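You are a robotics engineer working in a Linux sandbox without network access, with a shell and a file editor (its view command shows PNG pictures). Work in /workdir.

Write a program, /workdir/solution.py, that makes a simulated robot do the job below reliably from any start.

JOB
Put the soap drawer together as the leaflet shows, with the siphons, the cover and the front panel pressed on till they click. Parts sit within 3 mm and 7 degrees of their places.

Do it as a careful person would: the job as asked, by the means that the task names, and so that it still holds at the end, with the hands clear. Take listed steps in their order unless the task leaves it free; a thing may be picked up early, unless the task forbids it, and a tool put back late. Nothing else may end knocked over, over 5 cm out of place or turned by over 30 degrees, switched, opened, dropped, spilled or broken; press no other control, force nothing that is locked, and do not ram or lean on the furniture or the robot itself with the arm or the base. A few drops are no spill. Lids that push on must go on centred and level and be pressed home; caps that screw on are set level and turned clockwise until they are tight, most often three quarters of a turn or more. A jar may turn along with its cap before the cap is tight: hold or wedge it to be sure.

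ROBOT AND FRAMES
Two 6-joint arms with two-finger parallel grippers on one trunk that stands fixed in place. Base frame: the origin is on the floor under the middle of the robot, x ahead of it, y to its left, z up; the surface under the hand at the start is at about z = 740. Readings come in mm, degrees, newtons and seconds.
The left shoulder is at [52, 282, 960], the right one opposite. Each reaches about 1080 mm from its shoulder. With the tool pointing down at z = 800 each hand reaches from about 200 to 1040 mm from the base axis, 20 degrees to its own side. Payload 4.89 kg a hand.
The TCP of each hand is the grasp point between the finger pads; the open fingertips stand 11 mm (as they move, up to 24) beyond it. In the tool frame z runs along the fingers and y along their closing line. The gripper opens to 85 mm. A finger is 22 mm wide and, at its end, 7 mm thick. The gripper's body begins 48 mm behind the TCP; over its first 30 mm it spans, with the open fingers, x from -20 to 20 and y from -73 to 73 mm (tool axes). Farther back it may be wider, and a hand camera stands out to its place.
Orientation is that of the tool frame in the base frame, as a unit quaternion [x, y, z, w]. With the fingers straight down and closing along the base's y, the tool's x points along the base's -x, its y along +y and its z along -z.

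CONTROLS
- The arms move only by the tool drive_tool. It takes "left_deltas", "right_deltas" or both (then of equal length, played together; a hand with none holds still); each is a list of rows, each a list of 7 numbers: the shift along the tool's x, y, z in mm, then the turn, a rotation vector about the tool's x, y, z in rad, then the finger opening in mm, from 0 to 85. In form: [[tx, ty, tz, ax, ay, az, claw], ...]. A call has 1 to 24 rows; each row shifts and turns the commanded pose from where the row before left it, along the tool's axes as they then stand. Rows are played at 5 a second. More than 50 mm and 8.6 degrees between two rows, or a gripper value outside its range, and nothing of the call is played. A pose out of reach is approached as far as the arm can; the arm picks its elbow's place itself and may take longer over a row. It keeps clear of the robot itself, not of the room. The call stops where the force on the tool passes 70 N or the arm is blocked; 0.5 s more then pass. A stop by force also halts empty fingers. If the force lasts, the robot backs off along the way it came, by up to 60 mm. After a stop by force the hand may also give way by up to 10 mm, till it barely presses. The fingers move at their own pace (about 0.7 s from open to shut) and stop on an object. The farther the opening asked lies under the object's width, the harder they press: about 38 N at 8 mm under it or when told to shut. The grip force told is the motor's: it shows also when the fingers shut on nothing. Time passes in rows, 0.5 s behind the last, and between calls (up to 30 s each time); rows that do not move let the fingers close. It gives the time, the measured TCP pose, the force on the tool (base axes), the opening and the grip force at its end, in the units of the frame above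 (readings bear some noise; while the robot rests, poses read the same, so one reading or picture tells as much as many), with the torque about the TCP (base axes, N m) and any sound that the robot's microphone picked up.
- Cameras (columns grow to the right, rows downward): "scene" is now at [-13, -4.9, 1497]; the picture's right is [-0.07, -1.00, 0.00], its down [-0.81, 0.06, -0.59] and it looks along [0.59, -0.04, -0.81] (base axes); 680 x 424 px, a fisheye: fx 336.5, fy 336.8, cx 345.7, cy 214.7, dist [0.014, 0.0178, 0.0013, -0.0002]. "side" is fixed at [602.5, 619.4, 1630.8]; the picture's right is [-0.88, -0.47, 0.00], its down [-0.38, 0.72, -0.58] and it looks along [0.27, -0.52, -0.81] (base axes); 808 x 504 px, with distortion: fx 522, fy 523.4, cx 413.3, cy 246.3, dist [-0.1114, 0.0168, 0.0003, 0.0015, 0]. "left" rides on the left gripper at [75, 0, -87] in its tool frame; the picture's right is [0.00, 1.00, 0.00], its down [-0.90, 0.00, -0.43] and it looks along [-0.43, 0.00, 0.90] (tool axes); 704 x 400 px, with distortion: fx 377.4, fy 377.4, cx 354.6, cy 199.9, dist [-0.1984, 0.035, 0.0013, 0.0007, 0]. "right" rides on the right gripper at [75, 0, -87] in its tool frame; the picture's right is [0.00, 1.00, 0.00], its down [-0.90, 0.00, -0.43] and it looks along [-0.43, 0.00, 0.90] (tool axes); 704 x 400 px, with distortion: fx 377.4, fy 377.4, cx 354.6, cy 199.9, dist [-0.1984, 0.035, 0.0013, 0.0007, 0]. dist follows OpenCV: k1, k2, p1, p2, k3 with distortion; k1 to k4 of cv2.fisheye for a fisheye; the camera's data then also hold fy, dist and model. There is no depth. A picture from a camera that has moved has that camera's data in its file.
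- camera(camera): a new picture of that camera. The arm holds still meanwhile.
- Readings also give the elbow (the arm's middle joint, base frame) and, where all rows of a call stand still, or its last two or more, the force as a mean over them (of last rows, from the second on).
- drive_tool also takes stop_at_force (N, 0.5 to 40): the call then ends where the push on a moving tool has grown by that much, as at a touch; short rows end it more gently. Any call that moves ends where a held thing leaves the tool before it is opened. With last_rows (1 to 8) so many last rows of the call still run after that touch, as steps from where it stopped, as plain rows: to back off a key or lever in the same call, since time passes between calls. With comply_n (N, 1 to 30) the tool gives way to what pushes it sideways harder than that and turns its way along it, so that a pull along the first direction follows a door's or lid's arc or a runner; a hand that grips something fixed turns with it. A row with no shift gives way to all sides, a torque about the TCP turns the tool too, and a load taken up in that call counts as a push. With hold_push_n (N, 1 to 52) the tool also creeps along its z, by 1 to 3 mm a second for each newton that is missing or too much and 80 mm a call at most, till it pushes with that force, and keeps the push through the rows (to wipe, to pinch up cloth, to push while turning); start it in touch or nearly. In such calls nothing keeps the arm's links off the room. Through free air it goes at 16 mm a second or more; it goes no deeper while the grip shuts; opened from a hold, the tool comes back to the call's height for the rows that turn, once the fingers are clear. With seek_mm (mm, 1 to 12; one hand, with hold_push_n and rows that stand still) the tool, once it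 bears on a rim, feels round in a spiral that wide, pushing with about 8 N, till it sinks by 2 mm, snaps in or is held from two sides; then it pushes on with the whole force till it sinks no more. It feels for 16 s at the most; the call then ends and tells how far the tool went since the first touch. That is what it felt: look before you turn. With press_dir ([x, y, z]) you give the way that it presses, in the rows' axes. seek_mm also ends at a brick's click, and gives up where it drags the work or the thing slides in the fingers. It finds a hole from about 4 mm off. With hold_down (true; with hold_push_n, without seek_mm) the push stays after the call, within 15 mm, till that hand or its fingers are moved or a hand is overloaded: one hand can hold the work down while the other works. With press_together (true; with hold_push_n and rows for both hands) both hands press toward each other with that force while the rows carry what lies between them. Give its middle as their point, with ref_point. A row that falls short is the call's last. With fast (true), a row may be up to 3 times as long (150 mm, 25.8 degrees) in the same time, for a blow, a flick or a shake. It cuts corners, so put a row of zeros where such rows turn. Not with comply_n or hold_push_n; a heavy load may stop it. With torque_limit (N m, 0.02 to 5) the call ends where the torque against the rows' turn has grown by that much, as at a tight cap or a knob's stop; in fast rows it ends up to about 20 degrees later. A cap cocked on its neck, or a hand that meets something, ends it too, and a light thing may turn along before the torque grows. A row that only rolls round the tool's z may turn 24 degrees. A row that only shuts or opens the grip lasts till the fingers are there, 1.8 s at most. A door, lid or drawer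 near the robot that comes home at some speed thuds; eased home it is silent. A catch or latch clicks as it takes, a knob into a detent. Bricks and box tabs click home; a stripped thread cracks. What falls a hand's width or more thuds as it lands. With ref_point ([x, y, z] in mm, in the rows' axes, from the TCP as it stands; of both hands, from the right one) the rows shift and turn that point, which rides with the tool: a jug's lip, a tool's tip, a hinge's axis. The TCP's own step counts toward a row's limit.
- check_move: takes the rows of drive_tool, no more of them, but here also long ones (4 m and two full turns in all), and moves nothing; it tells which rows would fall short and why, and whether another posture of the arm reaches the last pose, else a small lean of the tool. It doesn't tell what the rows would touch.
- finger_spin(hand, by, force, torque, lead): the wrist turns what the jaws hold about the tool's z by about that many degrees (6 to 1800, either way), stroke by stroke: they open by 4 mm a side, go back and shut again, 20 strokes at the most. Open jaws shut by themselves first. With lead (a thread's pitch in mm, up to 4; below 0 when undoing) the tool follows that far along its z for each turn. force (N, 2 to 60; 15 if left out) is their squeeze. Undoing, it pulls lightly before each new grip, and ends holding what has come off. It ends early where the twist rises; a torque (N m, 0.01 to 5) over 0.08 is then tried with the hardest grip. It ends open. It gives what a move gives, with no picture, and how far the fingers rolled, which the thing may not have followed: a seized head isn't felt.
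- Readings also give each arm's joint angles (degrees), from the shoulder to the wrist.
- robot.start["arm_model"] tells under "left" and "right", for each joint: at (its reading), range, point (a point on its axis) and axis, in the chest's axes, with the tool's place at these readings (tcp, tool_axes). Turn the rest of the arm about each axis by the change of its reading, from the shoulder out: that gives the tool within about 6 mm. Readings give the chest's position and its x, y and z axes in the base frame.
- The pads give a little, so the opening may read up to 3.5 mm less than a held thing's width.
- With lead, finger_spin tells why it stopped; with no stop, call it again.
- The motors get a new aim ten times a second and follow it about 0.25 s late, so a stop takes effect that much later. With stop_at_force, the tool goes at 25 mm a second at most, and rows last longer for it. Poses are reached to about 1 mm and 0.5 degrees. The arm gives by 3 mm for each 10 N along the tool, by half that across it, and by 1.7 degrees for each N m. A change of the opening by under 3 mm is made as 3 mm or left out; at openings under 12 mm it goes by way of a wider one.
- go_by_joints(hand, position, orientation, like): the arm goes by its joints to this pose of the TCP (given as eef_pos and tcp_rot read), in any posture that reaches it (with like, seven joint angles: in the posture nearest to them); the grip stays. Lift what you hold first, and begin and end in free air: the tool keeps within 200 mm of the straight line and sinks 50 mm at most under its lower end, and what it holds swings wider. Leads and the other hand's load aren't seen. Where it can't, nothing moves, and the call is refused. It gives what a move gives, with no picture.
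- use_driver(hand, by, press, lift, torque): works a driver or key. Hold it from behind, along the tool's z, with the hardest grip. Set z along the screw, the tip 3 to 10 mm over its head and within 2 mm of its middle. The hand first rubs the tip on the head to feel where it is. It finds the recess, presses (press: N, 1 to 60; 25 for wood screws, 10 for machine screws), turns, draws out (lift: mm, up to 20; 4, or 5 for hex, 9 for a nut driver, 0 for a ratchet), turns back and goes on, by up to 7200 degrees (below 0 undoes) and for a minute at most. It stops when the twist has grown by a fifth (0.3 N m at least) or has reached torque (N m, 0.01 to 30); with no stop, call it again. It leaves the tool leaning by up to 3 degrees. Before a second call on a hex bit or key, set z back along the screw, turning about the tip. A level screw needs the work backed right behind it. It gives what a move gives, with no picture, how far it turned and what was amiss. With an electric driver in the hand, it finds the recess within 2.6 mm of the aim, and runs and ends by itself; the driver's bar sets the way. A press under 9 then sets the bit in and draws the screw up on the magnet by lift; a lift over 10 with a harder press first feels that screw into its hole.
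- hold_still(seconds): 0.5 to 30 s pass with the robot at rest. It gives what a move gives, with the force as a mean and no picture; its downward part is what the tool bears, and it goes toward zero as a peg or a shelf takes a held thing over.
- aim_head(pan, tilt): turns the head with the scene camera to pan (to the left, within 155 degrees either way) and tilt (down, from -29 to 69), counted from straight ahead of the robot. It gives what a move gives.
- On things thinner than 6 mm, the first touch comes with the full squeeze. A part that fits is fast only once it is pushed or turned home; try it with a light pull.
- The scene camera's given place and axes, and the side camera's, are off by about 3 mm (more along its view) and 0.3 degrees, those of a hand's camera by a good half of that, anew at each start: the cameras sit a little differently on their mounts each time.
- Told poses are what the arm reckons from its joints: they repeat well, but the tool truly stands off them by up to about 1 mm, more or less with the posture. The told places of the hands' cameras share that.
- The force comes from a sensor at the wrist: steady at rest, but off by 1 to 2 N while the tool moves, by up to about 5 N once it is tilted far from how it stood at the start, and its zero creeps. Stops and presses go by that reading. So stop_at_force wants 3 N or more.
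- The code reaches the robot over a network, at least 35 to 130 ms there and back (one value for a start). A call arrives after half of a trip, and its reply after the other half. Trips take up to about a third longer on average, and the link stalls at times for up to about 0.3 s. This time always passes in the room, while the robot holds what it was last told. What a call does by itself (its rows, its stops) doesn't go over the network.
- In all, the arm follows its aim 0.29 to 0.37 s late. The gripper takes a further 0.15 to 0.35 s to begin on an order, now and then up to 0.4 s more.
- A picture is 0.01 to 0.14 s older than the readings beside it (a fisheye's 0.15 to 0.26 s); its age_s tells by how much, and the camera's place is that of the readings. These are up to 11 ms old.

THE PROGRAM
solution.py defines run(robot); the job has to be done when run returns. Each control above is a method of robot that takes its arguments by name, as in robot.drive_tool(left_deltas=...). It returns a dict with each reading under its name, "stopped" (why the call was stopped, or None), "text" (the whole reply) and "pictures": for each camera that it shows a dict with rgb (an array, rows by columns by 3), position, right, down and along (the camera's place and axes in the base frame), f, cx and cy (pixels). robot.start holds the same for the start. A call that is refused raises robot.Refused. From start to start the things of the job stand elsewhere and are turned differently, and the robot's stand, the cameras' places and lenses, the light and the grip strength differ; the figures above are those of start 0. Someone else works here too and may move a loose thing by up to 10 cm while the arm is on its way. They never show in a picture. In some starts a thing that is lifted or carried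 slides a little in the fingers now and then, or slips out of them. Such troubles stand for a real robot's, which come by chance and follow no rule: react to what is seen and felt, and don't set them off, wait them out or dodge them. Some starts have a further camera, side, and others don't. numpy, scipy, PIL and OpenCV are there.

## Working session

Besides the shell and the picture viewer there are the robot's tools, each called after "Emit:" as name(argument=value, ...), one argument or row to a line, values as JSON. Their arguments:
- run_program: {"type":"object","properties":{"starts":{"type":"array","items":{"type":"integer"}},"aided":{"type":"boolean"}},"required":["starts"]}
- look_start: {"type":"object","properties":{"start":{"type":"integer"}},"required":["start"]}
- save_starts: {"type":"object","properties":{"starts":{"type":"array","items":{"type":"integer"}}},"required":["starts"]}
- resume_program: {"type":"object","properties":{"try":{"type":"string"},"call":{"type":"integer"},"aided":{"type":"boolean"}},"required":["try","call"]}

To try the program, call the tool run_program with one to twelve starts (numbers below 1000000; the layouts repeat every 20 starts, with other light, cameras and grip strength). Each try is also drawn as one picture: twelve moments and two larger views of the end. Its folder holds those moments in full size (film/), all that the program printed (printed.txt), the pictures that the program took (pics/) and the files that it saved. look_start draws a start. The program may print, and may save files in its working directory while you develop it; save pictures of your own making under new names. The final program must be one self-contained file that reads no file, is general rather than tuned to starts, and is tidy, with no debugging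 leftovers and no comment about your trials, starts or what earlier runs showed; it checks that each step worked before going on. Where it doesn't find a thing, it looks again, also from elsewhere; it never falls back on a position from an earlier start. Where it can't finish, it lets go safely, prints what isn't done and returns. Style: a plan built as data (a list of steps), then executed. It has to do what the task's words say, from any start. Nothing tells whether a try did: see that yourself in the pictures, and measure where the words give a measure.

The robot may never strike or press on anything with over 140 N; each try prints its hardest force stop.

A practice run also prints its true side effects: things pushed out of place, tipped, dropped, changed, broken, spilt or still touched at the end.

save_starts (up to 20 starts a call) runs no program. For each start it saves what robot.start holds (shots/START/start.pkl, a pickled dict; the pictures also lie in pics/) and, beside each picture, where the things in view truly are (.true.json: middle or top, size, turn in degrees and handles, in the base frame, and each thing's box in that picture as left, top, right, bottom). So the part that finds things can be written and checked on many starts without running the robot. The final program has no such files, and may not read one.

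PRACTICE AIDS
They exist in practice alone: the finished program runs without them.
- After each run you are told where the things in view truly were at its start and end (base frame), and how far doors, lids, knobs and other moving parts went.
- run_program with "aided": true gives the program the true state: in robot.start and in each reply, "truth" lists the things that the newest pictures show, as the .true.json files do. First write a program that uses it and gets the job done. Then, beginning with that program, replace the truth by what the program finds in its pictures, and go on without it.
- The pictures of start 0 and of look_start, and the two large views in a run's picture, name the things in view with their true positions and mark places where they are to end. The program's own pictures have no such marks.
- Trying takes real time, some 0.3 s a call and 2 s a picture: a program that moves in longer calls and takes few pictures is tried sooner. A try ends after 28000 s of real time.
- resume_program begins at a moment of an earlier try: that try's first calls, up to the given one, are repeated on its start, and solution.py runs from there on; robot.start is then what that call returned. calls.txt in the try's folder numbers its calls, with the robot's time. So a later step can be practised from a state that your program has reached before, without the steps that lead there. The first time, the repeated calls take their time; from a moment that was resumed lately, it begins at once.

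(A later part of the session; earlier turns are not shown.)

```bash
cd /workdir/dev; cat src/50_reach.py src/60_arms.py src/70_planner.py
```

```text
# ----------------------------------------------------------------------------
# Where the arms reach, and the room they take
# ----------------------------------------------------------------------------

UPPER_ARM, FOREARM, SIDESTEP, WRIST, HAND = 425.0, 392.0, 134.0, 100.0, 242.0
DOWN = turn(Y, 180)


class Linkage:
    """One arm's geometry. A posture is: the heading of the arm's plane, the wrist's reach and
    height in that plane, and the three wrist angles (radians), all as for the left arm."""

    def __init__(self, base):
        self.mirror = np.diag([1.0, np.sign(base[1]), 1.0, 1.0])
        self.base = base * self.mirror.diagonal()[:3]

    @staticmethod
    def _plane(swing, pitch):
        c, s, zero = np.cos(swing), np.sin(swing), np.zeros_like(swing)
        out, side = np.stack([c, s, zero], -1), np.stack([-s, c, zero], -1)
        return out, side, out * np.cos(pitch)[..., None] - Z * np.sin(pitch)[..., None]

    def posture(self, tools):
        T = self.mirror @ tools @ self.mirror
        x, y, z = T[..., :3, 0], T[..., :3, 1], T[..., :3, 2]
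        hub = T[..., :3, 3] - HAND * z - self.base
        away = np.maximum(np.hypot(hub[..., 0], hub[..., 1]), SIDESTEP)
        swing = np.arctan2(hub[..., 1], hub[..., 0]) + np.arcsin(SIDESTEP / away)
        pitch = np.arctan2(-z[..., 0] * np.cos(swing) - z[..., 1] * np.sin(swing), -z[..., 2])
        out, side, link = self._plane(swing, pitch)
        wrist = hub - WRIST * link
        return np.stack([swing, (wrist * out).sum(-1), wrist[..., 2], pitch,
                         np.arcsin(np.clip((z * side).sum(-1), -1, 1)),
                         np.arctan2(-(y * link).sum(-1), -(x * link).sum(-1))], -1)

    def tool(self, postures):
        swing, reach, height, pitch, lean, roll = np.moveaxis(postures, -1, 0)[..., None]
        out, side, link = self._plane(swing[..., 0], pitch[..., 0])
        z = np.cross(side, link) * np.cos(lean) + side * np.sin(lean)
        x = np.cross(z, link) * np.sin(roll) - link * np.cos(roll)
        place = self.base + reach * out + height * Z - SIDESTEP * side + WRIST * link + HAND * z
        T = np.zeros(postures.shape[:-1] + (4, 4))
        T[..., :3, :], T[..., 3, 3] = np.stack([x, np.cross(z, x), z, place], -1), 1
        return self.mirror @ T @ self.mirror

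    @staticmethod
    def _bends(postures):
        reach, height = postures[..., 1], postures[..., 2]
        elbow = np.arccos(np.clip((reach ** 2 + height ** 2 - UPPER_ARM ** 2 - FOREARM ** 2)
                                  / (2 * UPPER_ARM * FOREARM), -1, 1))
        return np.arctan2(reach, height) - np.arctan2(
            FOREARM * np.sin(elbow), UPPER_ARM + FOREARM * np.cos(elbow)), elbow

    def slack(self, postures):
        """Degrees left to the nearest limit; below zero a posture is not to be used."""
        shoulder, elbow = np.degrees(self._bends(postures))
        swing, _, _, pitch, lean, roll = np.degrees(np.moveaxis(postures, -1, 0))
        return np.min([elbow - 12, 145 - elbow, 80 - np.abs(swing), shoulder + elbow - pitch + 50,
                       200 - shoulder - elbow + pitch, 72 - np.abs(lean), 173 - np.abs(roll)], axis=0)

    def balls(self, postures, gap):
        """The whole arm as balls (x, y, z, radius) in the base frame."""
        out, side, link = self._plane(postures[..., 0], postures[..., 3])
        shoulder = self._bends(postures)[0][..., None]
        tools = self.tool(postures)
        z = tools[..., :3, 2] * self.mirror.diagonal()[:3]
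        elbow = self.base + UPPER_ARM * (out * np.sin(shoulder) + Z * np.cos(shoulder))
        wrist = self.base + postures[..., 1:2] * out + postures[..., 2:3] * Z
        hub = wrist - SIDESTEP * side + WRIST * link
        rods = [(self.base - 138 * side, elbow - 138 * side, 62, 6),
                (elbow - 150 * side, elbow + 10 * side, 68, 3), (elbow, wrist, 48, 8),
                (wrist + 25 * side, wrist - SIDESTEP * side, 47, 4),
                (hub - 125 * link, hub, 47, 4), (hub - 25 * z, hub + 95 * z, 46, 4)]
        arm = np.stack([np.insert(a + (b - a) * t, 3, radius, -1)
                        for a, b, radius, n in rods for t in np.linspace(0, 1, n)], -2)
        return np.concatenate([arm * self.mirror.diagonal(), placed(tools, hand_balls(gap))], -2)
# ----------------------------------------------------------------------------
# Driving the robot
# ----------------------------------------------------------------------------

PRESSES_N = (20.0, 36.0, 52.0)
STILL = np.eye(4)


class Mishap(Exception):
    """Something went otherwise than planned."""


class Rig:
    """The robot with its latest readings."""

    def __init__(self, robot):
        self.robot, self.reading = robot, robot.start
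        self.table_hues = {}
        self.head_camera = None
        self.clicked = False
        self.arms = [Arm(self, "left"), Arm(self, "right")]

    def call(self, control, **arguments):
        try:
            reply = getattr(self.robot, control)(**arguments)
        except self.robot.Refused as refusal:
            raise Mishap(f"{control} was refused: {refusal}") from refusal
        self.reading = {**self.reading, **reply}
        self.clicked |= any(sound in str(reply.get("heard")) for sound in ("snap", "click"))
        return reply

    def picture(self, name):
        return self.call("camera", camera=name)["pictures"][name]

    def view(self, name, picture, camera=None):
        """The first picture of each camera has to show the table as a whole."""
        view = View(picture, camera, np.vstack([arm.balls() for arm in self.arms]),
                    self.table_hues.get(name))
        self.table_hues[name] = view.table_hue
        return view

    def head_view(self):
        return self.view("scene", self.picture("scene"), self.head_camera)


@dataclass
class Load:
    thing: Thing
    pose: np.ndarray      # in the tool frame
    grasp: Grasp
    gap: float            # the opening when it was taken
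    unsure: bool = False  # it has moved in the fingers, and it is not known how


class Arm:
    def __init__(self, rig, side):
        self.rig, self.side = rig, side
        self.linkage = Linkage(np.add(rig.reading["chest position"],
                                      rig.reading["arm_model"][side]["point"][0]))
        self.aim, self.claw = self.tool, 85.0
        self.mount = self.load = None

    @property
    def tool(self):
        return pose(Rotation.from_quat(self.read("tcp_rot")).as_matrix(), self.read("eef_pos"))

    @property
    def gap(self):
        return self.read("finger_gap")

    def read(self, name):
        return self.rig.reading[f"{self.side}_{name}"]

    def balls(self):
        return self.linkage.balls(self.linkage.posture(self.tool), self.gap)

    def own_side(self, T):
        """A pose meant for the left arm, mirrored if this is the right one."""
        return self.linkage.mirror @ T @ self.linkage.mirror

    def has_lost_load(self):
        return self.load is not None and self.gap < 0.3 * (self.load.gap - 0.5)

    def view(self):
        """A new picture. The first one, with open fingers, tells how the camera is mounted."""
        picture = self.rig.picture(self.side)
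        if self.mount is None:
            pads = fit(OPEN_PADS, self.tool, [View(picture)], self.tool,
                       (2, 2, 3, 0.01, 0.01, 0.01), reaches=(20, 12, 6, 4))
            tool = pads.pose if pads.support > 0.6 else self.tool
            self.mount = inverse(tool) @ told_camera(picture)
        return self.rig.view(self.side, picture, self.tool @ self.mount)

    def move(self, *goals, step=45.0, **options):
        """Go through tool poses in straight lines, in steps of one length or of one for each
        goal. Tells whether the last one was reached."""
        marks = [self.aim]
        for goal, length in zip(goals, np.broadcast_to(step, len(goals))):
            start = marks[-1]
            d = untwist(inverse(start) @ goal)
            count = int(max(np.linalg.norm(d[:3]) / length, np.linalg.norm(d[3:]) / 8.4)) + 1
            marks += [start @ twist(d * i / count) for i in range(1, count)] + [goal]
        for first in range(0, len(marks) - 1, 23):
            stretch = marks[first:first + 24]
            self.aim = stretch[-1]
            if not self._play([inverse(a) @ b for a, b in zip(stretch, stretch[1:])], **options):
                return False
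        return True

    def go(self, *goals, **options):
        if not self.move(*goals, **options):
            raise Mishap(f"the {self.side} hand {self.rig.reading['stopped'] or 'fell short'}")

    def _play(self, legs, **options):
        """Readings scatter round the commanded pose, so they correct it a share at a time."""
        rows = [[*map(float, (*leg[:3, 3], *rotation_vector(leg), self.claw))]
                for leg in (*legs, STILL)]
        stopped = self.rig.call("drive_tool", **{f"{self.side}_deltas": rows}, **options)["stopped"]
        off = untwist(inverse(self.aim) @ self.tool)
        arrived = not stopped and np.abs(off).max() < 4
        self.aim = self.aim @ twist(0.3 * off) if arrived else self.tool
        if self.has_lost_load():
            raise Mishap(f"the {self.load.thing.name} has slipped out of the fingers")
        return arrived

    def set_fingers(self, opening):
        if self.claw != min(opening, 85.0):
            self.claw = min(opening, 85.0)
            self._play([STILL])
        if self.gap < self.claw - 1.5:
            self._play([STILL] * 4)
        if self.gap < self.claw - 1.5:  # their backs have met something, and would drag it along
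            self.claw = max(self.gap - 1.5, 0.0)
            self._play([STILL] * 4)

    def press(self):
        """Push down, harder and harder till something clicks, then ease off."""
        down = (-self.aim[2, :3]).tolist()
        for force in PRESSES_N:
            if not self.rig.clicked:
                self._play([STILL] * 7, hold_push_n=force, press_dir=down)
        self._play([STILL] * 7, hold_push_n=2.0, press_dir=down)
        self.aim = self.tool
# ----------------------------------------------------------------------------
# Choosing hands, grasps and ways
# ----------------------------------------------------------------------------

PARKED = shift(500, 400, 1110) @ turn(Z, -35) @ DOWN
OTHER_ARM = Shape([(0, 660, -700, -270, 1030, 1600)], step=100)  # the room it takes when parked
STANDOFF = shift(0, 0, -50)  # from a grasp back to where the hand stops to look
LIFT = 25.0
HOVER = 8.0
REGRASP_COST = 3.0
TIPPING_COST = 40.0


def tilt_of(T):
    """By how many degrees tools lean from pointing down."""
    return np.degrees(np.arccos(np.clip(-T[..., 2, 2], -1, 1)))


def effort(arm, tools, gap, lift, obstacles, margin=1.0, leeway=0.0):
    """The cost of working at each tool pose: infinite out of reach, or where there is no room.
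    Leeway stretches the limits a little, for when there is no better choice."""
    tilt, roll = tilt_of(tools), np.degrees(np.abs(tools[..., 2, 1]))
    steep = (tilt < 62 + 2 * leeway) & (roll < 32 + leeway)
    stages = np.stack([tools[steep], tools[steep] @ STANDOFF, shift(0, 0, lift) @ tools[steep]], 1)
    postures = arm.linkage.posture(stages)
    slack = arm.linkage.slack(postures).min(1)
    usable = (slack > -leeway) & (np.ptp(postures[..., 5], axis=1) < 1)
    room = np.full(len(stages), -np.inf)
    obstacles = [*obstacles, (OTHER_ARM, arm.linkage.mirror)]
    room[usable] = in_batches(
        lambda some: clearance(arm.linkage.balls(some, min(gap, 85)), obstacles).min(1),
        postures[usable])
    cost = np.where(steep, (tilt / 30) ** 2 + (roll / 12) ** 2, np.inf)
    cramp = 4 * np.exp(-np.abs(room) / 4) + 15 * np.maximum(margin - room, 0)
    cost[steep] += (2 * np.exp(-np.abs(slack) / 8) + 0.02 * postures[:, 0, 5] ** 2
                    + np.where(room > margin - leeway, cramp, np.inf))
    return cost


@dataclass
class Handling:
    """One carry: a grasp, and a place on the table to grasp anew or None for the seat."""
    arm: Arm
    grasp: Grasp
    station: np.ndarray


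class Bench:
    """What is known of the table and the things on it, and the plans that follow from it."""

    def __init__(self, arms):
        self.arms = arms
        self.loose = {}
        self.fitted = []
        self.last_seen = {}
        self.table = None
        self.setbacks = 0
        self.random = np.random.default_rng(0)

    def seat(self, part):
        return self.loose[DRAWER] @ part.seat.pose

    def places(self):
        return {**self.loose, **{part: self.seat(part) for part in self.fitted}}

    def obstacles(self, *but):
        return [(thing.shape, T) for thing, T in self.places().items() if thing not in but]

    def at_seat(self, part):
        """Whether a loose part stands in its seat, though perhaps not all the way down."""
        seat, here = self.seat(part), self.loose[part]
        off = carry(here, part.shape.middle) - carry(seat, part.shape.middle)
        turns = Rotation.from_matrix((inverse(seat) @ here @ part.twins)[:, :3, :3]).magnitude()
        return np.hypot(*off[:2]) < 4.5 and off[2] < 25 and np.degrees(turns.min()) < 10

    def varied(self, costs):
        """After setbacks the costs are shaken, so that the next attempt goes another way."""
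        return costs + min(0.5 * self.setbacks ** 2, 15) * self.random.random(costs.shape)

    def lift(self, part, T):
        """How high a part has to be raised from a pose to come clear of everything."""
        heights = np.arange(0, 80, 3)
        balls = as_balls(part, T) + heights[:, None, None] * [0, 0, 1, 0]
        return max(heights[clearance(balls, self.obstacles(part)) < 10].max(initial=0) + 3, 12)

    def bareness(self, points, *but):
        """How far points are, on the level, from the nearest thing or the table's rim."""
        inland = np.float32(ndimage.distance_transform_edt(np.pad(self.table, 1))[1:-1, 1:-1])
        points = points * [1, 1, 0] + (TABLE_Z + 10) * Z
        return np.min([sample(inland, (points - GRID[0, 0])[..., 1::-1] / CELL, 0) * CELL - 40,
                       *(shape.beyond(carry(inverse(T), points))
                         for shape, T in self.obstacles(*but))], axis=0)

    def free_spots(self, thing, point):
        """Spots with ample room for a thing: near a point, and well within reach."""
        spots = GRID[::4, ::4].reshape(-1, 3)
        cramp = 20 * np.maximum(thing.shape.radius + 60 - self.bareness(spots, thing), 0)
        return [spots[np.argmin(np.linalg.norm(spots[:, :2] - near, axis=1) + cramp)]
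                for near in (point[:2], (620, 220), (620, -220), (560, 0))]

    def stations(self, thing, T):
        """Poses in which a thing, now at T, can be set down and stays so."""
        return np.array([shift(spot) @ turn(Z, yaw) @ rest for spot in self.free_spots(thing, T[:3, 3])
                         for rest in thing.rests[:thing.safe_rests] for yaw in range(0, 360, 30)])

    def tipping_stations(self, thing, T):
        """Poses in which a thing, now at T, can be let go on the table to settle by itself,
        and their costs: the shorter its fall into a good rest, the better."""
        stands = [resting(thing.shape, turn(Y, angle) @ turn_onto(axis, Y))
                  for axis in (X, Y, Z) for angle in range(0, 360, 15)]
        poses = np.array([shift(spot) @ turn(Z, yaw) @ stands for yaw in range(0, 360, 90)
                          for spot in self.free_spots(thing, T[:3, 3])]).reshape(-1, 4, 4)
        ups = (np.array(thing.rests)[:, None] @ thing.twins)[..., 2, :3]
        falls = np.arccos(np.clip(ups @ poses[:, 2, :3].T, -1, 1)).min(1)
        falls[:thing.safe_rests] += 0.2
        return poses, 15 * falls.min(0) + 40 * (falls.argmin(0) >= thing.safe_rests)

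    def grasp_costs(self, thing, places, grasps, lift=LIFT, leeway=0.0):
        """The cost of holding a thing, by place, arm and grasp."""
        tools = places[..., None, :, :] @ np.array([grasp.pose for grasp in grasps])
        gaps = np.array([grasp.width + grasp.spare for grasp in grasps])
        costs = np.empty((*places.shape[:-2], len(self.arms), len(grasps)))
        for (i, arm), gap in itertools.product(enumerate(self.arms), set(gaps)):
            costs[..., i, gaps == gap] = effort(arm, tools[..., gaps == gap, :, :], gap, lift,
                                                self.obstacles(thing), leeway=leeway)
        return costs + [grasp.cost for grasp in grasps]

    def take_costs(self, part, grasps, leeway):
        """The cost of picking a part up, by symmetry, arm and grasp. The fingers need room
        both open and shut."""
        here, lift = self.loose[part] @ part.twins, self.lift(part, self.loose[part])
        shut = [replace(grasp, spare=2.0) for grasp in grasps]
        return self.varied(np.maximum(self.grasp_costs(part, here, grasps, lift, leeway),
                                      self.grasp_costs(part, here, shut, lift, leeway)))

    def seat_costs(self, part, grasps):
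        """The cost of putting a part in, by arm and grasp: the straighter, the better."""
        tilts = np.array([tilt_of(grasp.pose) for grasp in grasps])
        raised = [replace(grasp, pose=shift(0, 0, grasp.glide) @ grasp.pose) for grasp in grasps]
        costs = self.grasp_costs(part, self.seat(part) @ part.twins, raised, part.seat.entry + HOVER)
        return costs.min(0) + np.where(tilts < 47, (tilts / 10) ** 2, np.inf)

    def handling(self, part):
        """The first carry of the cheapest chain of carries that ends in the part's seat."""
        handling = self._chain(part, part.grasps, self.take_costs(part, part.grasps, 0))
        if handling.grasp.cost > 25 or self.setbacks > 2:
            grasps, usual = [*part.grasps, *makeshift_grasps(part)], len(part.grasps)
            take = self.take_costs(part, grasps, 3.0)
            least = take.min((0, 1))
            by_direction = {(grasps[k].width, *grasps[k].pose[:3, :3].round(2).flat): k
                            for k in np.argsort(-least) if k >= usual and least[k] < least.min() + 20}
            chosen = [*range(usual), *by_direction.values()]
            handling = self._chain(part, [grasps[k] for k in chosen], take[..., chosen])
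        if not np.isfinite(handling.grasp.cost):
            raise Mishap(f"there is no way to take the {part.name} to its place")
        return handling

    def _chain(self, part, grasps, take):
        here = self.loose[part]
        to_go = direct = self.seat_costs(part, grasps)
        direct[:, len(part.grasps):] = np.inf
        if (take + direct).min() > direct.min() + REGRASP_COST:
            stations = self.stations(part, here)
            held = self.grasp_costs(part, stations[:, None] @ part.twins, grasps).min(1)
            fares = REGRASP_COST + np.linalg.norm(stations[:, :3, 3] - here[:3, 3], axis=1) / 200
            for _ in range(4):
                by_station = held + ((held + to_go).min((1, 2)) + fares)[:, None, None]
                to_go = np.minimum(direct, by_station.min(0))
        if (take + to_go).min() > direct.min() + TIPPING_COST:
            tipped, fares = self.tipping_stations(part, here)
            fares += direct.min() + TIPPING_COST
            stations = np.vstack([stations, tipped])
            by_station = np.vstack([by_station,
                                    self.grasp_costs(part, tipped, grasps) + fares[:, None, None]])
            to_go = np.minimum(direct, by_station.min(0))
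        total = take + to_go
        twin, i, k = np.unravel_index(total.argmin(), total.shape)
        grasp = replace(grasps[k], pose=part.twins[twin] @ grasps[k].pose, cost=total.min())
        return Handling(self.arms[i], grasp, None if to_go[i, k] == direct[i, k]
                        else stations[by_station[:, i, k].argmin()])

    def drawer_handling(self, parts):
        """A short pull that brings the seats within reach, or None if they are as it stands."""
        here = self.loose[DRAWER]

        def seats_cost(T):
            trial, total = Bench(self.arms), 0.0
            trial.loose, trial.fitted = {**self.loose, DRAWER: T}, self.fitted
            for part in parts:
                trial.loose.pop(part, None)
                total += min(trial.seat_costs(part, part.grasps).min(), 100)
            return total

        best, best_cost = None, seats_cost(here) - 2 * REGRASP_COST
        if best_cost < 2 * len(parts):
            return None
        take = self.varied(self.grasp_costs(DRAWER, here, DRAWER.grasps))
        for way, length, yaw in itertools.product(range(90, 271, 30), (25, 42), either_way(0, 12, 22)):
            T = shift(length * turn(Z, way)[:3, 0]) @ here @ turn(Z, yaw)
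            whole = [as_balls(DRAWER, shift(0, 0, 9) @ T),
                     as_balls(PANEL, shift(0, 0, 9) @ T @ PANEL.seat.pose)]
            if clearance(np.vstack(whole), self.obstacles(DRAWER, *self.fitted)) < 8:
                continue
            carry_costs = take + self.grasp_costs(DRAWER, T, DRAWER.grasps)
            cost = seats_cost(T) + carry_costs.min() / 2 + length / 40 + abs(yaw) / 15
            if cost < best_cost:
                i, k = np.unravel_index(carry_costs.argmin(), take.shape)
                best, best_cost = Handling(self.arms[i], DRAWER.grasps[k], T), cost
        return best

    def handiest(self, arm, places, fares=(0,), lift=LIFT):
        """Of some places for an arm's load, and of their twins, the cheapest to get to."""
        load = arm.load
        places = places.reshape(-1, 1, 4, 4) @ load.thing.twins
        tools = places @ inverse(load.pose)
        costs = (effort(arm, tools, arm.gap + load.grasp.spare, lift, self.obstacles(), leeway=3.5)
                 + np.linalg.norm((tools - arm.aim)[..., :3, 3], axis=-1) / 200 + np.vstack(fares))
        if not np.isfinite(costs.min()):
            raise Mishap(f"the {load.thing.name} does not sit in the fingers so that it can be placed")
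        return places.reshape(-1, 4, 4)[costs.argmin()]

    def pusher(self, part):
        """An arm, and the tool pose at which its shut fingertips touch the seated part's top."""
        top = carry(self.seat(part), part.shape.points.max(0) * Z)
        tools = (self.seat(part) @ part.twins[:, None]
                 @ [grasp.pose for grasp in part.grasps]).reshape(-1, 4, 4)
        lowest_edge = np.clip(-100 * tools[:, 2, :1], -9.5, 9.5)
        tools[:, :3, 3] = top - lowest_edge * tools[:, :3, 0] - fingertip(0) * tools[:, :3, 2]
        costs = np.array([effort(arm, tools, 0, LIFT, self.obstacles(part)) + tilt_of(tools) / 4
                          + np.linalg.norm((tools - arm.aim) / [1, 1, 1, 50], axis=(1, 2))
                          for arm in self.arms])
        if not np.isfinite(costs.min()):
            raise Mishap(f"the top of the {part.name} is out of reach")
        i, k = np.unravel_index(costs.argmin(), costs.shape)
        return self.arms[i], tools[k]

    def viewpoints(self, point, count=7):
        """An arm, and tool poses from which its camera sees a point closely from all sides."""
        cameras = np.array([shift(point) @ turn(Z, side) @ turn(Y, 180 + slant) @ turn(Z, roll)
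                            @ shift(0, 0, -240) for slant in (3, 14, 25, 36)
                            for side in range(0, 360, 30) for roll in range(0, 360, 30)])
        choices = []
        for arm in self.arms:
            tools = cameras @ inverse(arm.mount)
            costs = self.varied(effort(arm, tools, 85, 0, self.obstacles(), margin=25))
            novelty, chosen = np.where(np.isfinite(costs), -cameras[:, 2, 2], 0), []
            while len(chosen) < count and novelty.max() > 0.15:
                chosen.append(np.argmax(novelty - costs / 60))
                novelty = np.minimum(novelty, np.linalg.norm(
                    cameras[:, :3, 2] - cameras[chosen[-1], :3, 2], axis=1))
            chosen.sort(key=lambda k: arm.linkage.posture(tools[k])[5])
            choices.append((np.isfinite(costs).sum(), arm, tools[chosen]))
        _, arm, tools = max(choices, key=lambda choice: choice[0])
        if len(tools) < 2:
            raise Mishap("no hand gets near enough for a close look")
        return arm, tools

    def _tracks(self, arm, goal):
        """Lines of tool poses to a goal, the best first. A load is carried low and over bare
        table, where a fall does no harm."""
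        s = np.linspace(0, 1, 48)[:, None]
        direct = arm.linkage.tool(np.linspace(*arm.linkage.posture(np.array([arm.aim, goal])), len(s)))
        heights = np.linspace(arm.aim[2, 3], goal[2, 3], len(s))
        direct[1:-1, 2, 3] = heights.min() if arm.load else heights[1:-1]
        bends = self.random.normal(size=(2, 400, 1, 2)) * np.linspace(0, 300, 400)[:, None, None]
        tracks = np.repeat(direct[None], 400, 0)
        tracks[..., :2, 3] += 3 * s * (1 - s) * ((1 - s) * bends[0] + s * bends[1])
        tolls = 1 + 20.0 * (arm.linkage.slack(arm.linkage.posture(tracks)) < 0)
        if arm.load:
            shape = arm.load.thing.shape
            middles = (tracks @ arm.load.pose @ np.append(shape.middle, 1))[..., :3]
            tolls += np.interp(self.bareness(middles), (-15, 10, 20 + shape.radius), (8, 3, 0))
        lengths = np.linalg.norm(np.diff(tracks[..., :2, 3], axis=1), axis=-1)
        order = np.argsort((lengths * tolls[:, 1:]).sum(1))
        return tracks[[*order[np.unique(np.geomspace(1, 300, 16).astype(int) - 1)], 0]]

    def route(self, arm, goal):
        """Tool poses that lead to a goal, over the things and clear of the other arm."""
        linkage, load, obstacles = arm.linkage, arm.load, self.obstacles()
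        others = np.vstack([other.balls() for other in self.arms if other is not arm])
        carried = as_balls(load.thing, load.pose, 20 * load.unsure) if load else np.empty((0, 4))

        def body(tools):
            return np.hstack([linkage.balls(linkage.posture(tools), arm.gap), placed(tools, carried)])

        ends, tracks = np.array([arm.aim, goal]), self._tracks(arm, goal)
        end_room = clearance(body(ends), obstacles)[:, None]
        for room, track in itertools.product((18, 10) if load else (40, 15), tracks):
            tools = track.copy()
            along = lengths_along(tools * [[1], [1], [0], [1]])
            wanted = np.minimum((end_room + 0.25 * np.array([along, along[-1] - along])).min(0), room)
            low = np.arange(1, len(tools) - 1)
            for rise in np.arange(1, 25, 0.5):
                low = low[clearance(body(tools[low]), obstacles) < wanted[low] - 1]
                tools[low, 2, 3] += rise
            tools[:, 2, 3] = (tools[:, 2, 3] - 1.5 * np.abs(along - along[:, None])).max(1)
            slack, apart = linkage.slack(linkage.posture(tools)), ball_gap(body(tools), others)
            if slack.min() > min(slack[0], 0) - 4 and apart.min() > min(apart[0] - 3, 35):
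                along = lengths_along(tools)
                marks = np.searchsorted(along, np.arange(0, along[-1] - 5, 20 if load else 30))
                return [*tools[np.unique([*marks, len(tools) - 1])], goal]
        raise Mishap(f"the {arm.side} arm has no free way")
```

```bash
cd /workdir/dev; cat src/80_job.py; cat devlog.py; cat e6.py; cat lg.sh sm.sh
```

```text
# ----------------------------------------------------------------------------
# The steps
# ----------------------------------------------------------------------------

OUTLOOKS = (shift(640, 170, 1120) @ turn(Y, 10) @ DOWN,
            shift(700, 290, 1120) @ turn(Z, -10) @ turn(Y, 4) @ DOWN)
NUDGES = ((0, 0), (0, 1), (0, -1), (1, 0), (-1, 0), (1, 1), (-1, -1), (1, -1), (-1, 1))
TOUCH_N = 6.0
CARRIES = 6
ATTEMPTS = 14


class Job:
    def __init__(self, robot):
        self.rig = Rig(robot)
        self.bench = Bench(self.rig.arms)

    # Getting about

    def travel(self, arm, goal):
        if lengths_along([arm.aim, goal])[-1] > 3:
            arm.go(*self.bench.route(arm, goal))

    def park(self, *but):
        for arm in sorted(self.rig.arms, key=lambda arm: -arm.aim[2, 3]):
            if arm not in but:
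                self.travel(arm, arm.own_side(PARKED))

    # Looking

    def survey(self):
        """Find everything that is loose, in new pictures from the head and from both hands."""
        bench = self.bench
        self.park()
        self.rig.call("aim_head", pan=0, tilt=42)
        views = [self.rig.head_view()]
        for arm in self.rig.arms:
            arm.set_fingers(85)
            for outlook in OUTLOOKS:
                elsewhere = shift(min(bench.setbacks, 3) * bench.random.uniform(-20, 20, 3) * [1, 1, 0])
                self.travel(arm, arm.own_side(elsewhere @ outlook))
                views.append(arm.view())
            self.park()
        finder = Finder(views)
        found = finder.survey(bench.loose, bench.fitted)
        if DRAWER not in found:
            raise Mishap("the drawer is nowhere to be seen")
        self.rig.head_camera = pose(views[0].axes.T, views[0].eye)
        bench.last_seen.update(bench.loose)
        bench.loose, bench.table = found, finder.table

    def views_round(self, point):
        arm, tools = self.bench.viewpoints(point)
        self.park(arm)
        for tool in tools:
            self.travel(arm, tool)
            arm.set_fingers(85)
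            yield arm.view()

    def examine(self, part):
        """Find a part, however it lies, from close by: where the survey showed it, where it was
        last, in the drawer, or where one of these looks gave a glimpse of it."""
        bench = self.bench
        hints = [T for T in (bench.loose.get(part), bench.last_seen.get(part), bench.seat(part))
                 if T is not None]
        others = {thing: T for thing, T in bench.places().items() if thing is not part}
        for look, hint in zip(range(4), hints):
            bench.loose[part] = hint
            point = np.append(carry(hint, part.shape.middle)[:2], TABLE_Z + 0.8 * part.shape.radius)
            result = Finder(list(self.views_round(point)), others).find_tumbled(part, point, hints)
            if result.shows(part) and result.merit > 0.6:
                bench.loose[part] = levelled(part, result.pose)
                return
            if result.merit > 0.4 and np.linalg.norm(carry(result.pose, part.shape.middle) - point) > 50:
                hints.insert(look + 1, result.pose)
        del bench.loose[part]
        raise Mishap(f"the {part.name} is nowhere to be seen")

    def glance(self):
        """Make sure by the head camera that the things are still where they were."""
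        view = self.rig.head_view()
        for thing, T in self.bench.loose.items():
            if thing is not LEAFLET and bare_share(thing, T, view) > 0.2:
                raise Mishap(f"the {thing.name} has been moved")

    def locate(self, thing, view, point=None, covers=()):
        """Measure a loose thing again; tells how far it is from where it was thought to be."""
        before = self.bench.loose[thing]
        result = fit_resting(thing, before, [view], [*covers, *self.bench.obstacles(thing)], point)
        if not result.shows(thing):
            raise Mishap(f"the {thing.name} is not where it was")
        self.bench.loose[thing] = result.pose
        return np.linalg.norm(carry(result.pose - before, thing.shape.middle))

    def locate_load(self, arm, view):
        """Measure how a thing sits in the fingers; tells whether it could be made out."""
        load, tool = arm.load, arm.tool
        result = fit_held(load.thing, tool @ load.pose, view,
                          tool @ shift(0, 0, fingertip(arm.gap) - 7))
        load.unsure = not result.shows(load.thing) or abs(arm.gap - load.gap) > 3
        if not load.unsure:
            load.pose = inverse(tool) @ result.pose
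        return not load.unsure

    # Handling

    def grip(self, thing, handling):
        arm, grasp, loose = handling.arm, handling.grasp, self.bench.loose
        pads = carry(grasp.pose, 15 * Z)
        self.park(arm)
        arm.set_fingers(grasp.width + grasp.spare)
        self.travel(arm, loose[thing] @ grasp.pose @ STANDOFF)
        if self.bench.setbacks < 2:
            self.glance()
        self.locate(thing, arm.view(), pads)
        goal = loose[thing] @ grasp.pose
        arm.go(goal @ STANDOFF @ shift(0, 0, 8))
        arm.move(goal, stop_at_force=TOUCH_N, step=5)
        if lengths_along([arm.tool, goal])[-1] > 6:
            raise Mishap(f"the fingers met something on their way to the {thing.name}")
        if self.locate(thing, arm.view(), pads) > 4:
            raise Mishap(f"the {thing.name} has moved")
        # Closing pads centre and square a thing; they leave it only its slide and swing.
        off = untwist(inverse(arm.tool) @ loose[thing] @ grasp.pose) * [1, 0, 1, 0, 1, 0]
        arm.set_fingers(0)
        if not grasp.width - 3.5 < arm.gap < grasp.width + 2:
            arm.set_fingers(max(grasp.width, arm.gap) + grasp.spare)
            raise Mishap(f"the fingers did not close on the {thing.name}")
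        arm.load = Load(thing, twist(off) @ inverse(grasp.pose), grasp, arm.gap)

    def pick(self, part, handling):
        arm, lift = handling.arm, self.bench.lift(part, self.bench.loose[part])
        self.grip(part, handling)
        del self.bench.loose[part]
        arm.go(shift(0, 0, lift) @ arm.aim, stop_at_force=2 * TOUCH_N, step=5)
        if not self.locate_load(arm, arm.view()):
            raise Mishap(f"the {part.name} has shifted in the fingers")

    def let_go(self, arm, place):
        load, arm.load = arm.load, None
        self.bench.loose[load.thing] = place
        arm.set_fingers(arm.gap + load.grasp.spare)
        arm.go(arm.aim @ STANDOFF, step=12)

    def put_down(self, arm, stations, fares=(0,)):
        load = arm.load
        place = self.bench.handiest(arm, stations, fares)
        self.travel(arm, shift(0, 0, 12 + 20 * load.unsure) @ place @ inverse(load.pose))
        self.locate_load(arm, arm.view())
        goal = place @ inverse(load.pose)
        arm.move(shift(0, 0, 4) @ goal, shift(0, 0, -7) @ goal, stop_at_force=3.5, step=(4, 0.8))
        self.let_go(arm, place)

    def bring_over_seat(self, arm):
        """Carry a part to above its seat, following the drawer if that has been moved meanwhile.
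        Gives the symmetry by which the part is turned there."""
        bench, load, part = self.bench, arm.load, arm.load.thing
        height = part.seat.entry + HOVER
        for _ in range(3):
            release = shift(0, 0, load.grasp.glide) @ bench.seat(part)
            twin = inverse(release) @ bench.handiest(arm, release, lift=height)
            self.travel(arm, shift(0, 0, height) @ bench.seat(part) @ twin @ inverse(load.pose))
            view, held = arm.view(), arm.tool @ load.pose
            covers = [(part.shape, held), *bench.obstacles(DRAWER)]
            if fit_resting(DRAWER, bench.loose[DRAWER], [view], covers).shows(DRAWER):
                return twin
            others = {thing: T for thing, T in bench.loose.items() if thing is not DRAWER}
            result = Finder([view, self.rig.head_view()], {**others, part: held}).find_resting(DRAWER)
            result = fit_resting(DRAWER, result.pose, [view], covers[:1])
            if not result.shows(DRAWER):
                break
            bench.loose[DRAWER] = result.pose
        raise Mishap("the drawer is not where it was")

    def line_up(self, arm, twin):
        """The tool pose that seats the held part, from one picture of both part and drawer."""
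        load, part = arm.load, arm.load.thing
        for _ in range(3):
            view = arm.view()
            if not self.locate_load(arm, view):
                raise Mishap(f"the {part.name} has shifted in the fingers")
            self.locate(DRAWER, view, carry(part.seat.pose, part.seat.mouth * Z),
                        [(part.shape, arm.tool @ load.pose)])
            goal = self.bench.seat(part) @ twin @ inverse(load.pose)
            hover = shift(0, 0, part.seat.entry + HOVER) @ goal
            if np.linalg.norm((hover - arm.tool)[:3, 3]) < 3:
                break
            arm.go(hover, step=10)
        return goal

    def insert(self, arm):
        """Lower the held part into its seat, feeling for the way in, and let go of it there."""
        bench, part, seat = self.bench, arm.load.thing, arm.load.thing.seat
        twin, release = self.bring_over_seat(arm), arm.load.grasp.glide
        for nudge in NUDGES:
            goal = shift(bench.seat(part)[:3, :2] @ np.multiply(nudge, seat.play)) @ self.line_up(arm, twin)
            heights = (seat.mouth + 3, seat.mouth - 5, release or -6)
            arm.go(shift(0, 0, seat.entry + HOVER - 3) @ goal)
            arm.move(*(shift(0, 0, height) @ goal for height in heights), stop_at_force=TOUCH_N,
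                     step=(4, 1.2, 3))
            height = arm.tool[2, 3] - goal[2, 3]
            if self.rig.clicked or height < release + min(8, 0.7 * seat.mouth):
                break
            arm.go(shift(0, 0, seat.entry + HOVER - height) @ arm.aim, step=8)
        else:
            raise Mishap(f"the {part.name} does not go in")
        if seat.clicks and not self.rig.clicked:
            arm.press()
        self.let_go(arm, bench.seat(part))

    def carry_on(self, part):
        """Take a part to its seat, or to where it can be grasped better."""
        handling = self.bench.handling(part)
        self.pick(part, handling)
        if handling.station is None:
            self.insert(handling.arm)
        else:
            self.put_down(handling.arm, handling.station)
        view = handling.arm.view()
        if handling.station is None:
            self.locate(DRAWER, view)
        if not self.rig.clicked:
            self.locate(part, view)

    def push_home(self, part):
        """Press on a part's top with the shut fingertips; tells whether it is home: by its click,
        or by the height at which it is felt."""
        arm, goal = self.bench.pusher(part)
        above = shift(0, 0, LIFT + 5) @ goal
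        self.park(arm)
        self.travel(arm, above)
        arm.set_fingers(0)
        touched = not arm.move(shift(0, 0, 8) @ goal, shift(0, 0, -7) @ goal, stop_at_force=TOUCH_N,
                               step=(4, 1.2))
        height = arm.tool[2, 3] - goal[2, 3]
        if touched and part.seat.clicks:
            arm.press()
        arm.go(above, step=10)
        return self.rig.clicked if part.seat.clicks else touched and abs(height) < 3

    # Steps of the plan

    def bring_in_reach(self, *parts):
        handling = self.bench.drawer_handling(parts)
        if handling:
            arm = handling.arm
            self.grip(DRAWER, handling)
            arm.go(handling.station @ inverse(arm.load.pose), stop_at_force=3 * TOUCH_N, step=4)
            self.let_go(arm, handling.station)
            self.locate(DRAWER, arm.view())

    def assemble(self, part):
        rig, bench = self.rig, self.bench
        if not rig.clicked and (bench.setbacks or part not in bench.loose):
            self.examine(part)
            if not np.isfinite(bench.seat_costs(part, part.grasps).min()):
                self.bring_in_reach(part)
        for _ in range(CARRIES):
            if rig.clicked or (bench.at_seat(part) and self.push_home(part)):
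                rig.clicked = False
                bench.loose.pop(part, None)
                bench.fitted.append(part)
                return
            self.carry_on(part)
        raise Mishap(f"the {part.name} does not get home")

    # Setbacks

    def free_hands(self):
        """Set down what a hand holds, and draw the hands back."""
        for arm in self.rig.arms:
            load = arm.load
            if load and load.thing is DRAWER:
                self.let_go(arm, arm.tool @ load.pose)
            elif load and not arm.has_lost_load():
                self.set_aside(arm)
            else:
                if load:
                    self.bench.last_seen[load.thing], arm.load = arm.tool @ load.pose, None
                if arm.tool[2, 3] < TABLE_Z + 130:
                    arm.move(arm.aim @ STANDOFF, shift(0, 0, 50) @ arm.aim @ STANDOFF, step=15)

    def set_aside(self, arm):
        load, here = arm.load, arm.tool @ arm.load.pose
        if self.rig.clicked or not arm.move(shift(0, 0, self.bench.lift(load.thing, here)) @ arm.aim,
                                            stop_at_force=2 * TOUCH_N, step=5):
            self.let_go(arm, here)
        else:
            self.put_down(arm, *self.bench.tipping_stations(load.thing, here))

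    def perform(self, title, action, arguments):
        """Do one step of the plan, starting afresh after each mishap; tells whether it is done."""
        for self.bench.setbacks in range(ATTEMPTS):
            try:
                if self.bench.setbacks:
                    self.free_hands()
                    self.survey()
                action(self, *arguments)
                return True
            except Mishap as mishap:
                print(f"{title}: {mishap}")
        return False

    def give_up(self):
        for action in (self.free_hands, self.park):
            try:
                action()
            except Mishap as mishap:
                print(f"leave off: {mishap}")


PARTS = (FLAP, BLUE_SIPHON, YELLOW_SIPHON, COVER, PANEL)
PLAN = [
    ("look the table over", Job.survey, ()),
    ("have the drawer within reach", Job.bring_in_reach, PARTS),
    ("slide the flap down between its ribs", Job.assemble, (FLAP,)),
    ("press the blue siphon onto its post", Job.assemble, (BLUE_SIPHON,)),
    ("press the yellow siphon onto its post", Job.assemble, (YELLOW_SIPHON,)),
    ("press the cover on over the siphons", Job.assemble, (COVER,)),
    ("press the front panel down its rail", Job.assemble, (PANEL,)),
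    ("take the hands away", Job.park, ()),
]


def run(robot):
    job = Job(robot)
    for number, step in enumerate(PLAN):
        if not job.perform(*step):
            job.give_up()
            print("Not done:", "; ".join(title for title, _, _ in PLAN[number:]))
            return
    print("The soap drawer is put together.")


# ---- development logging (not part of the final program) ----
import time as _time, pickle as _pickle
_LOG = open('log.txt', 'w'); _REC = []; _EX = []
np.set_printoptions(precision=1, suppress=True, linewidth=250)
def _log(*a): print(*a, file=_LOG, flush=True)
_six = untwist
_S = dict(n=0, job=None, last=None, quiet=0, truth={})
def _wrap(cls, name, after=None, before=None):
    f = getattr(cls, name)
    def g(self, *a, **k):
        if before: before(self, *a, **k)
        r = f(self, *a, **k)
        if after: after(self, r, *a, **k)
        return r
    setattr(cls, name, g)
def _call(self, r, control, **k):
    _S['n'] += 1
    for t in r.get('truth') or (): _S['truth'][t['name']] = t
    if control != 'drive_tool': return
    h = 'left' if 'left_deltas' in k else 'right'
    extra = [l for l in r['text'].split('\n') if not l.startswith(('left_', 'right_', 'time_s', 'chest', 'head pan', 'stopped', 'left j', 'right j', 'truth'))]
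    o = {a: b for a, b in k.items() if 'deltas' not in a and a != 'press_dir'}
    arm = self.arms[h == 'right']
    _log(f"  #{_S['n']} t{r['time_s']} {h[0]} rows{len(k[h + '_deltas'])}", *o.items(), r[h + '_eef_pos'], 'F', r[h + '_force'], 'gap', r[h + '_finger_gap'], 'off %.1f' % np.abs(untwist(inverse(arm.aim) @ arm.tool)).max(), (r['stopped'] or '')[:110], *[e[:200] for e in extra])
_wrap(Rig, 'call', _call)
def _view(self, v, name, *a): v.tag = (_S['n'], name); v.balls = np.vstack([a.balls() for a in self.arms])
_wrap(Rig, 'view', _view)
def _vd(v): return dict(tag=v.tag, eye=v.eye, axes=v.axes, balls=v.balls, hue=v.table_hue)
_fit0 = fit
def fit(thing, guess, views, frame, doubt, covers=(), reaches=(14, 6, 4, 4)):
    r = _fit0(thing, guess, views, frame, doubt, covers, reaches)
    if len(views) == 1:
        v = views[0]
        _log(f"    fit#{_S['n']} {thing.name} u{r.support:.2f}/{r.weakest:.2f} d", _six(inverse(frame) @ r.pose @ inverse(guess) @ frame), 'at', carry(r.pose, thing.shape.middle))
        if hasattr(v, 'tag'):
            nm = {id(t.shape): t.name for t in THINGS}
            _REC.append(dict(**_vd(v), thing=thing.name, guess=guess, frame=frame, doubt=doubt, covers=[(nm.get(id(s)), T) for s, T in covers], reaches=reaches, pose=r.pose, support=r.support))
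    return r
_bs0 = bare_share
def bare_share(t, T, v):
    r = _bs0(t, T, v)
    if r > 0: _log('  bare', t.name, '%.2f' % r)
    return r
_NM = dict(zip(THINGS, ('soap drawer leaflet', 'soap drawer', 'drawer front panel', 'siphon cover', 'slotted block', 'liquid flap', 'softener siphon', 'bleach siphon')))
def _found(kind, r, t):
    tr = _S['truth'].get(_NM[t]); m = carry(r.pose, t.shape.middle)
    _log(f'  {kind}#{_S["n"]}', t.name, f'u{r.support:.2f}/{r.weakest:.2f}', m, 'tilt %.0f' % angle_between(r.pose[:3, 2], Z), *(('err %.0f' % np.linalg.norm(m - tr['centre']), 'true', tr['centre'], tr['tilt']) if tr else ()))
_wrap(Finder, 'find_resting', lambda s, r, t: _found('find', r, t))
def _ex(s, t, point, hints): _EX.append(dict(views=[_vd(v) for v in s.views], thing=t.name, point=point, hints=hints, found={k.name: T for k, T in s.found.items()}, truth=_S['truth'].get(_NM[t])))
_wrap(Finder, 'find_tumbled', lambda s, r, t, *a: _found('TUMBLED', r, t), _ex)
def _h(s, r, p):
    _log('HANDLING', getattr(p, 'name', 'drawer'), r and (r.arm.side, r.grasp.width, r.grasp.spare, 'lean %.0f' % tilt_of(r.grasp.pose), 'cost %.1f' % r.grasp.cost, r.station is not None and _six(r.station)))
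_wrap(Bench, 'handling', _h); _wrap(Bench, 'drawer_handling', _h)
def _lu(s, r, arm, *a): _S['last'] = r; _log('  line_up goal', r[:3, 3], 'tool', arm.tool[:3, 3], 'aim', arm.aim[:3, 3])
_wrap(Job, 'line_up', _lu)
_wrap(Bench, 'pusher', lambda s, r, p: _log('  pusher', p.name, r[0].side, r[1][:3, 3], 'tilt %.0f' % tilt_of(r[1])))
_wrap(Job, 'push_home', lambda s, r, p: _log('PUSHED', p.name, r))
_wrap(Job, 'let_go', before=lambda s, arm, place: _log('  let_go', arm.load.thing.name, 'in drawer', _six(inverse(s.bench.loose[DRAWER]) @ arm.tool @ arm.load.pose) if DRAWER in s.bench.loose else ''))
_wrap(Mishap, '__init__', before=lambda s, *a: _log(f'MISHAP#{_S["n"]}', *a))
_run0 = run
def run(robot):
    t0 = _time.process_time()
    try: _run0(robot)
    finally:
        _pickle.dump(_REC, open('fits.pkl', 'wb')); _pickle.dump(_EX, open('ex.pkl', 'wb')); _log('cpu', _time.process_time() - t0)


# ---- forced troubles (development only) ----
_T = dict(rng=None, drops={}, p=0.75)
_tr0 = Job.travel
def _travel(s, arm, goal):
    if _T['rng'] is None: _T['rng'] = np.random.default_rng(int(s.rig.robot.start['pictures']['scene']['rgb'].sum()) + SEED)
    rng, L = _T['rng'], arm.load
    if not L or _T['drops'].get(L.thing, 0) >= 1 or lengths_along([arm.aim, goal])[-1] < 30 or rng.random() > (_T['p'] if goal[2, 3] > 815 else 0.25): return _tr0(s, arm, goal)
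    _T['drops'][L.thing] = 1; share = rng.uniform(0.45, 1.0); call0 = s.rig.call
    def call(control, **k):
        rows = k[arm.side + '_deltas']
        for r in rows[max(0, int(share * (len(rows) - 1)) - 1):]: r[6] = min(85, L.gap + 14)
        del s.rig.call; call0(control, **k); _log('FORCED DROP', L.thing.name, '%.2f' % share)
        return call0(control, **{arm.side + '_deltas': [[0.0] * 7] * 6})
    s.rig.call = call
    _tr0(s, arm, goal)
Job.travel = _travel
_dh0, _sc0 = Bench.drawer_handling, Bench.seat_costs
def _dh(s, parts):
    if _T.get('pulled') or not PULL: return _dh0(s, parts)
    _T['pulled'] = 1; here = s.loose[DRAWER]
    Bench.seat_costs = lambda b, p, g: _sc0(b, p, g) + (6 if b.loose[DRAWER] is here else _T['rng'].uniform(0, 2))
    try: return _dh0(s, parts)
    finally: Bench.seat_costs = _sc0
Bench.drawer_handling = _dh
SEED, PULL = 0, False
#!/bin/bash
# lg.sh run from to : log lines between call numbers
awk -v a=$2 -v b=$3 '{ if (match($0,/#[0-9]+/)) n=substr($0,RSTART+1,RLENGTH-1)+0; if (n>=a && n<=b) print }' /workdir/runs/$1/log.txt | sed -e "s/('stop_at_force', /(saf /; s/('hold_push_n', /(push /; s/: the force on the tool changed.*//; s/; the commanded.*//; s/  */ /g" | cut -c1-${4:-150}
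#!/bin/bash
for r in "$@"; do echo == $(basename $r); grep -E "MISHAP|HANDLING|TUMBLED|PUSHED|FORCED" $r/log.txt | grep -v "drawer None" | sed -E "s/, array.*/ st)/; s/ +/ /g; s/HANDLING/H/; s/'//g; s/, False//; s/ siphon//; s/front //; s/has slipped.*/slipped/; s/ true \[[^]]*\]/ true/; s/(left|right), /\1 /; s/, lean /\//; s/, cost /:/; s/, 12.0//; s/, 7.0/*/; s/FORCED DROP [a-z]+/DROP/; s/TUMBLED(#[0-9]+) [a-z]+/T\1/; s/H [a-z]+ \((.)[a-z]+ /(\1/; s/ \[[^]]*\]//" | cut -c1-100 | tr '\n' '|' | sed 's/MISHAP/\n  M/g'; echo; done
```

```bash
cd /workdir/dev; ls ../runs | tail -12; r=$(ls ../runs | grep -E '^020.*62$'); echo $r; ./lg.sh $r 255 294 170 | grep -v "fit#.*drawer" | tail -50
```

```text
019_start57
019_start58
019_start59
019_start60
020_start52
020_start56
020_start57
020_start58
020_start59
020_start61
020_start62
020_start63
020_start62
 #255 t597.0 r rows24 [925.7, -143.2, 848.8] F [-0.4, 0.1, -0.5] gap 28.4 off 0.5 
FORCED DROP yellow siphon 0.86
 #256 t599.4 r rows6 [925.7, -143.3, 848.7] F [0.0, 0.3, -0.8] gap 0.0 off 0.6 
MISHAP#256 the yellow siphon has slipped out of the fingers
 #257 t601.2 r rows9 [923.6, -144.1, 904.2] F [0.0, -0.1, -0.6] gap 0.0 off 44.9 right hand out of reach, approached as far as the arm can: row 5 (row 5: joint 3 at its e
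 #258 t606.8 r rows22 [500.9, -401.3, 1110.2] F [-0.2, 0.1, -0.5] gap 0.0 off 1.6 
 #261 t610.5 l rows2 [500.2, 399.1, 1110.8] F [0.1, -0.4, -0.2] gap 85.2 off 0.6 
 #262 t614.0 l rows13 [650.9, 170.5, 1119.8] F [1.4, 0.1, -0.2] gap 85.2 off 0.4 
 #264 t616.6 l rows8 [711.9, 282.2, 1120.7] F [0.3, -0.3, 0.2] gap 85.2 off 0.7 
 #266 t620.1 l rows12 [499.9, 399.5, 1110.0] F [0.6, -0.7, -0.2] gap 85.2 off 0.5 
 #267 t622.4 r rows2 [501.0, -401.1, 1110.2] F [-0.6, -0.2, -0.4] gap 85.2 off 1.0 
 #268 t625.9 r rows13 [651.5, -187.1, 1119.7] F [-0.5, 0.4, -0.3] gap 85.2 off 0.3 
 #270 t628.3 r rows7 [694.4, -279.5, 1120.2] F [-0.7, 0.5, -0.4] gap 85.2 off 0.3 
 #272 t631.6 r rows11 [500.1, -400.7, 1109.6] F [-0.1, 0.1, -0.1] gap 85.2 off 0.6 
 find#272 yellow siphon u0.97/0.95 [918.8 -90.3 763. ] tilt 0 err 4 true [915.0, -90.0, 763.0] 0
 #273 t641.6 r rows24 [923.2, -147.6, 880.0] F [-1.0, -1.9, 0.1] gap 85.2 off 0.9 
 #274 t643.0 r rows3 [931.2, -142.6, 875.0] F [-1.2, -2.0, -0.3] gap 85.2 off 0.6 
 #276 t645.7 r rows8 [903.6, -119.2, 883.5] F [-0.2, -0.9, -1.0] gap 85.2 off 1.1 
 #278 t650.0 r rows16 [894.4, -131.9, 877.3] F [-0.6, -1.0, -0.3] gap 85.2 off 0.4 
 #280 t654.1 r rows15 [870.7, -89.3, 877.7] F [0.0, -0.8, -0.4] gap 85.2 off 0.6 
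 #282 t656.7 r rows8 [876.8, -65.4, 877.1] F [0.1, -0.1, -0.8] gap 85.2 off 0.3 
 #284 t661.2 r rows17 [907.7, -110.9, 884.5] F [-1.1, -2.0, -0.5] gap 85.2 off 0.3 
 #286 t664.1 r rows9 [893.5, -29.9, 868.6] F [0.1, 1.2, -0.8] gap 85.2 off 0.3 
 TUMBLED#287 yellow siphon u0.94/0.92 [915.4 -91.5 763.1] tilt 0 err 2 true [915.0, -90.0, 763.0] 0
HANDLING yellow siphon ('right', 14, 12.0, 'lean 8', 'cost 3.1', False)
 #288 t675.6 r rows2 [893.5, -30.0, 868.6] F [0.3, 0.9, -1.0] gap 25.6 off 0.1 
 #289 t681.3 r rows24 [903.2, -76.8, 859.6] F [-0.3, 0.5, -0.6] gap 25.6 off 0.3 
 #290 t684.1 r rows10 [906.3, -92.1, 847.0] F [-0.3, 0.0, -0.5] gap 25.6 off 0.2 
 bare drawer 0.01
 bare yellow siphon 0.12
 fit#292 yellow siphon u0.00/0.00 d [ 0. -0. 0. 0. 0. 0.] at [915.4 -91.5 763. ]
MISHAP#292 the yellow siphon is not where it was
 #293 t687.1 r rows9 [899.4, -92.3, 946.3] F [-0.4, -0.1, -1.2] gap 25.6 off 0.3 
 #294 t692.3 r rows21 [499.3, -400.7, 1109.2] F [-0.3, 0.6, -0.5] gap 25.6 off 1.0 
```

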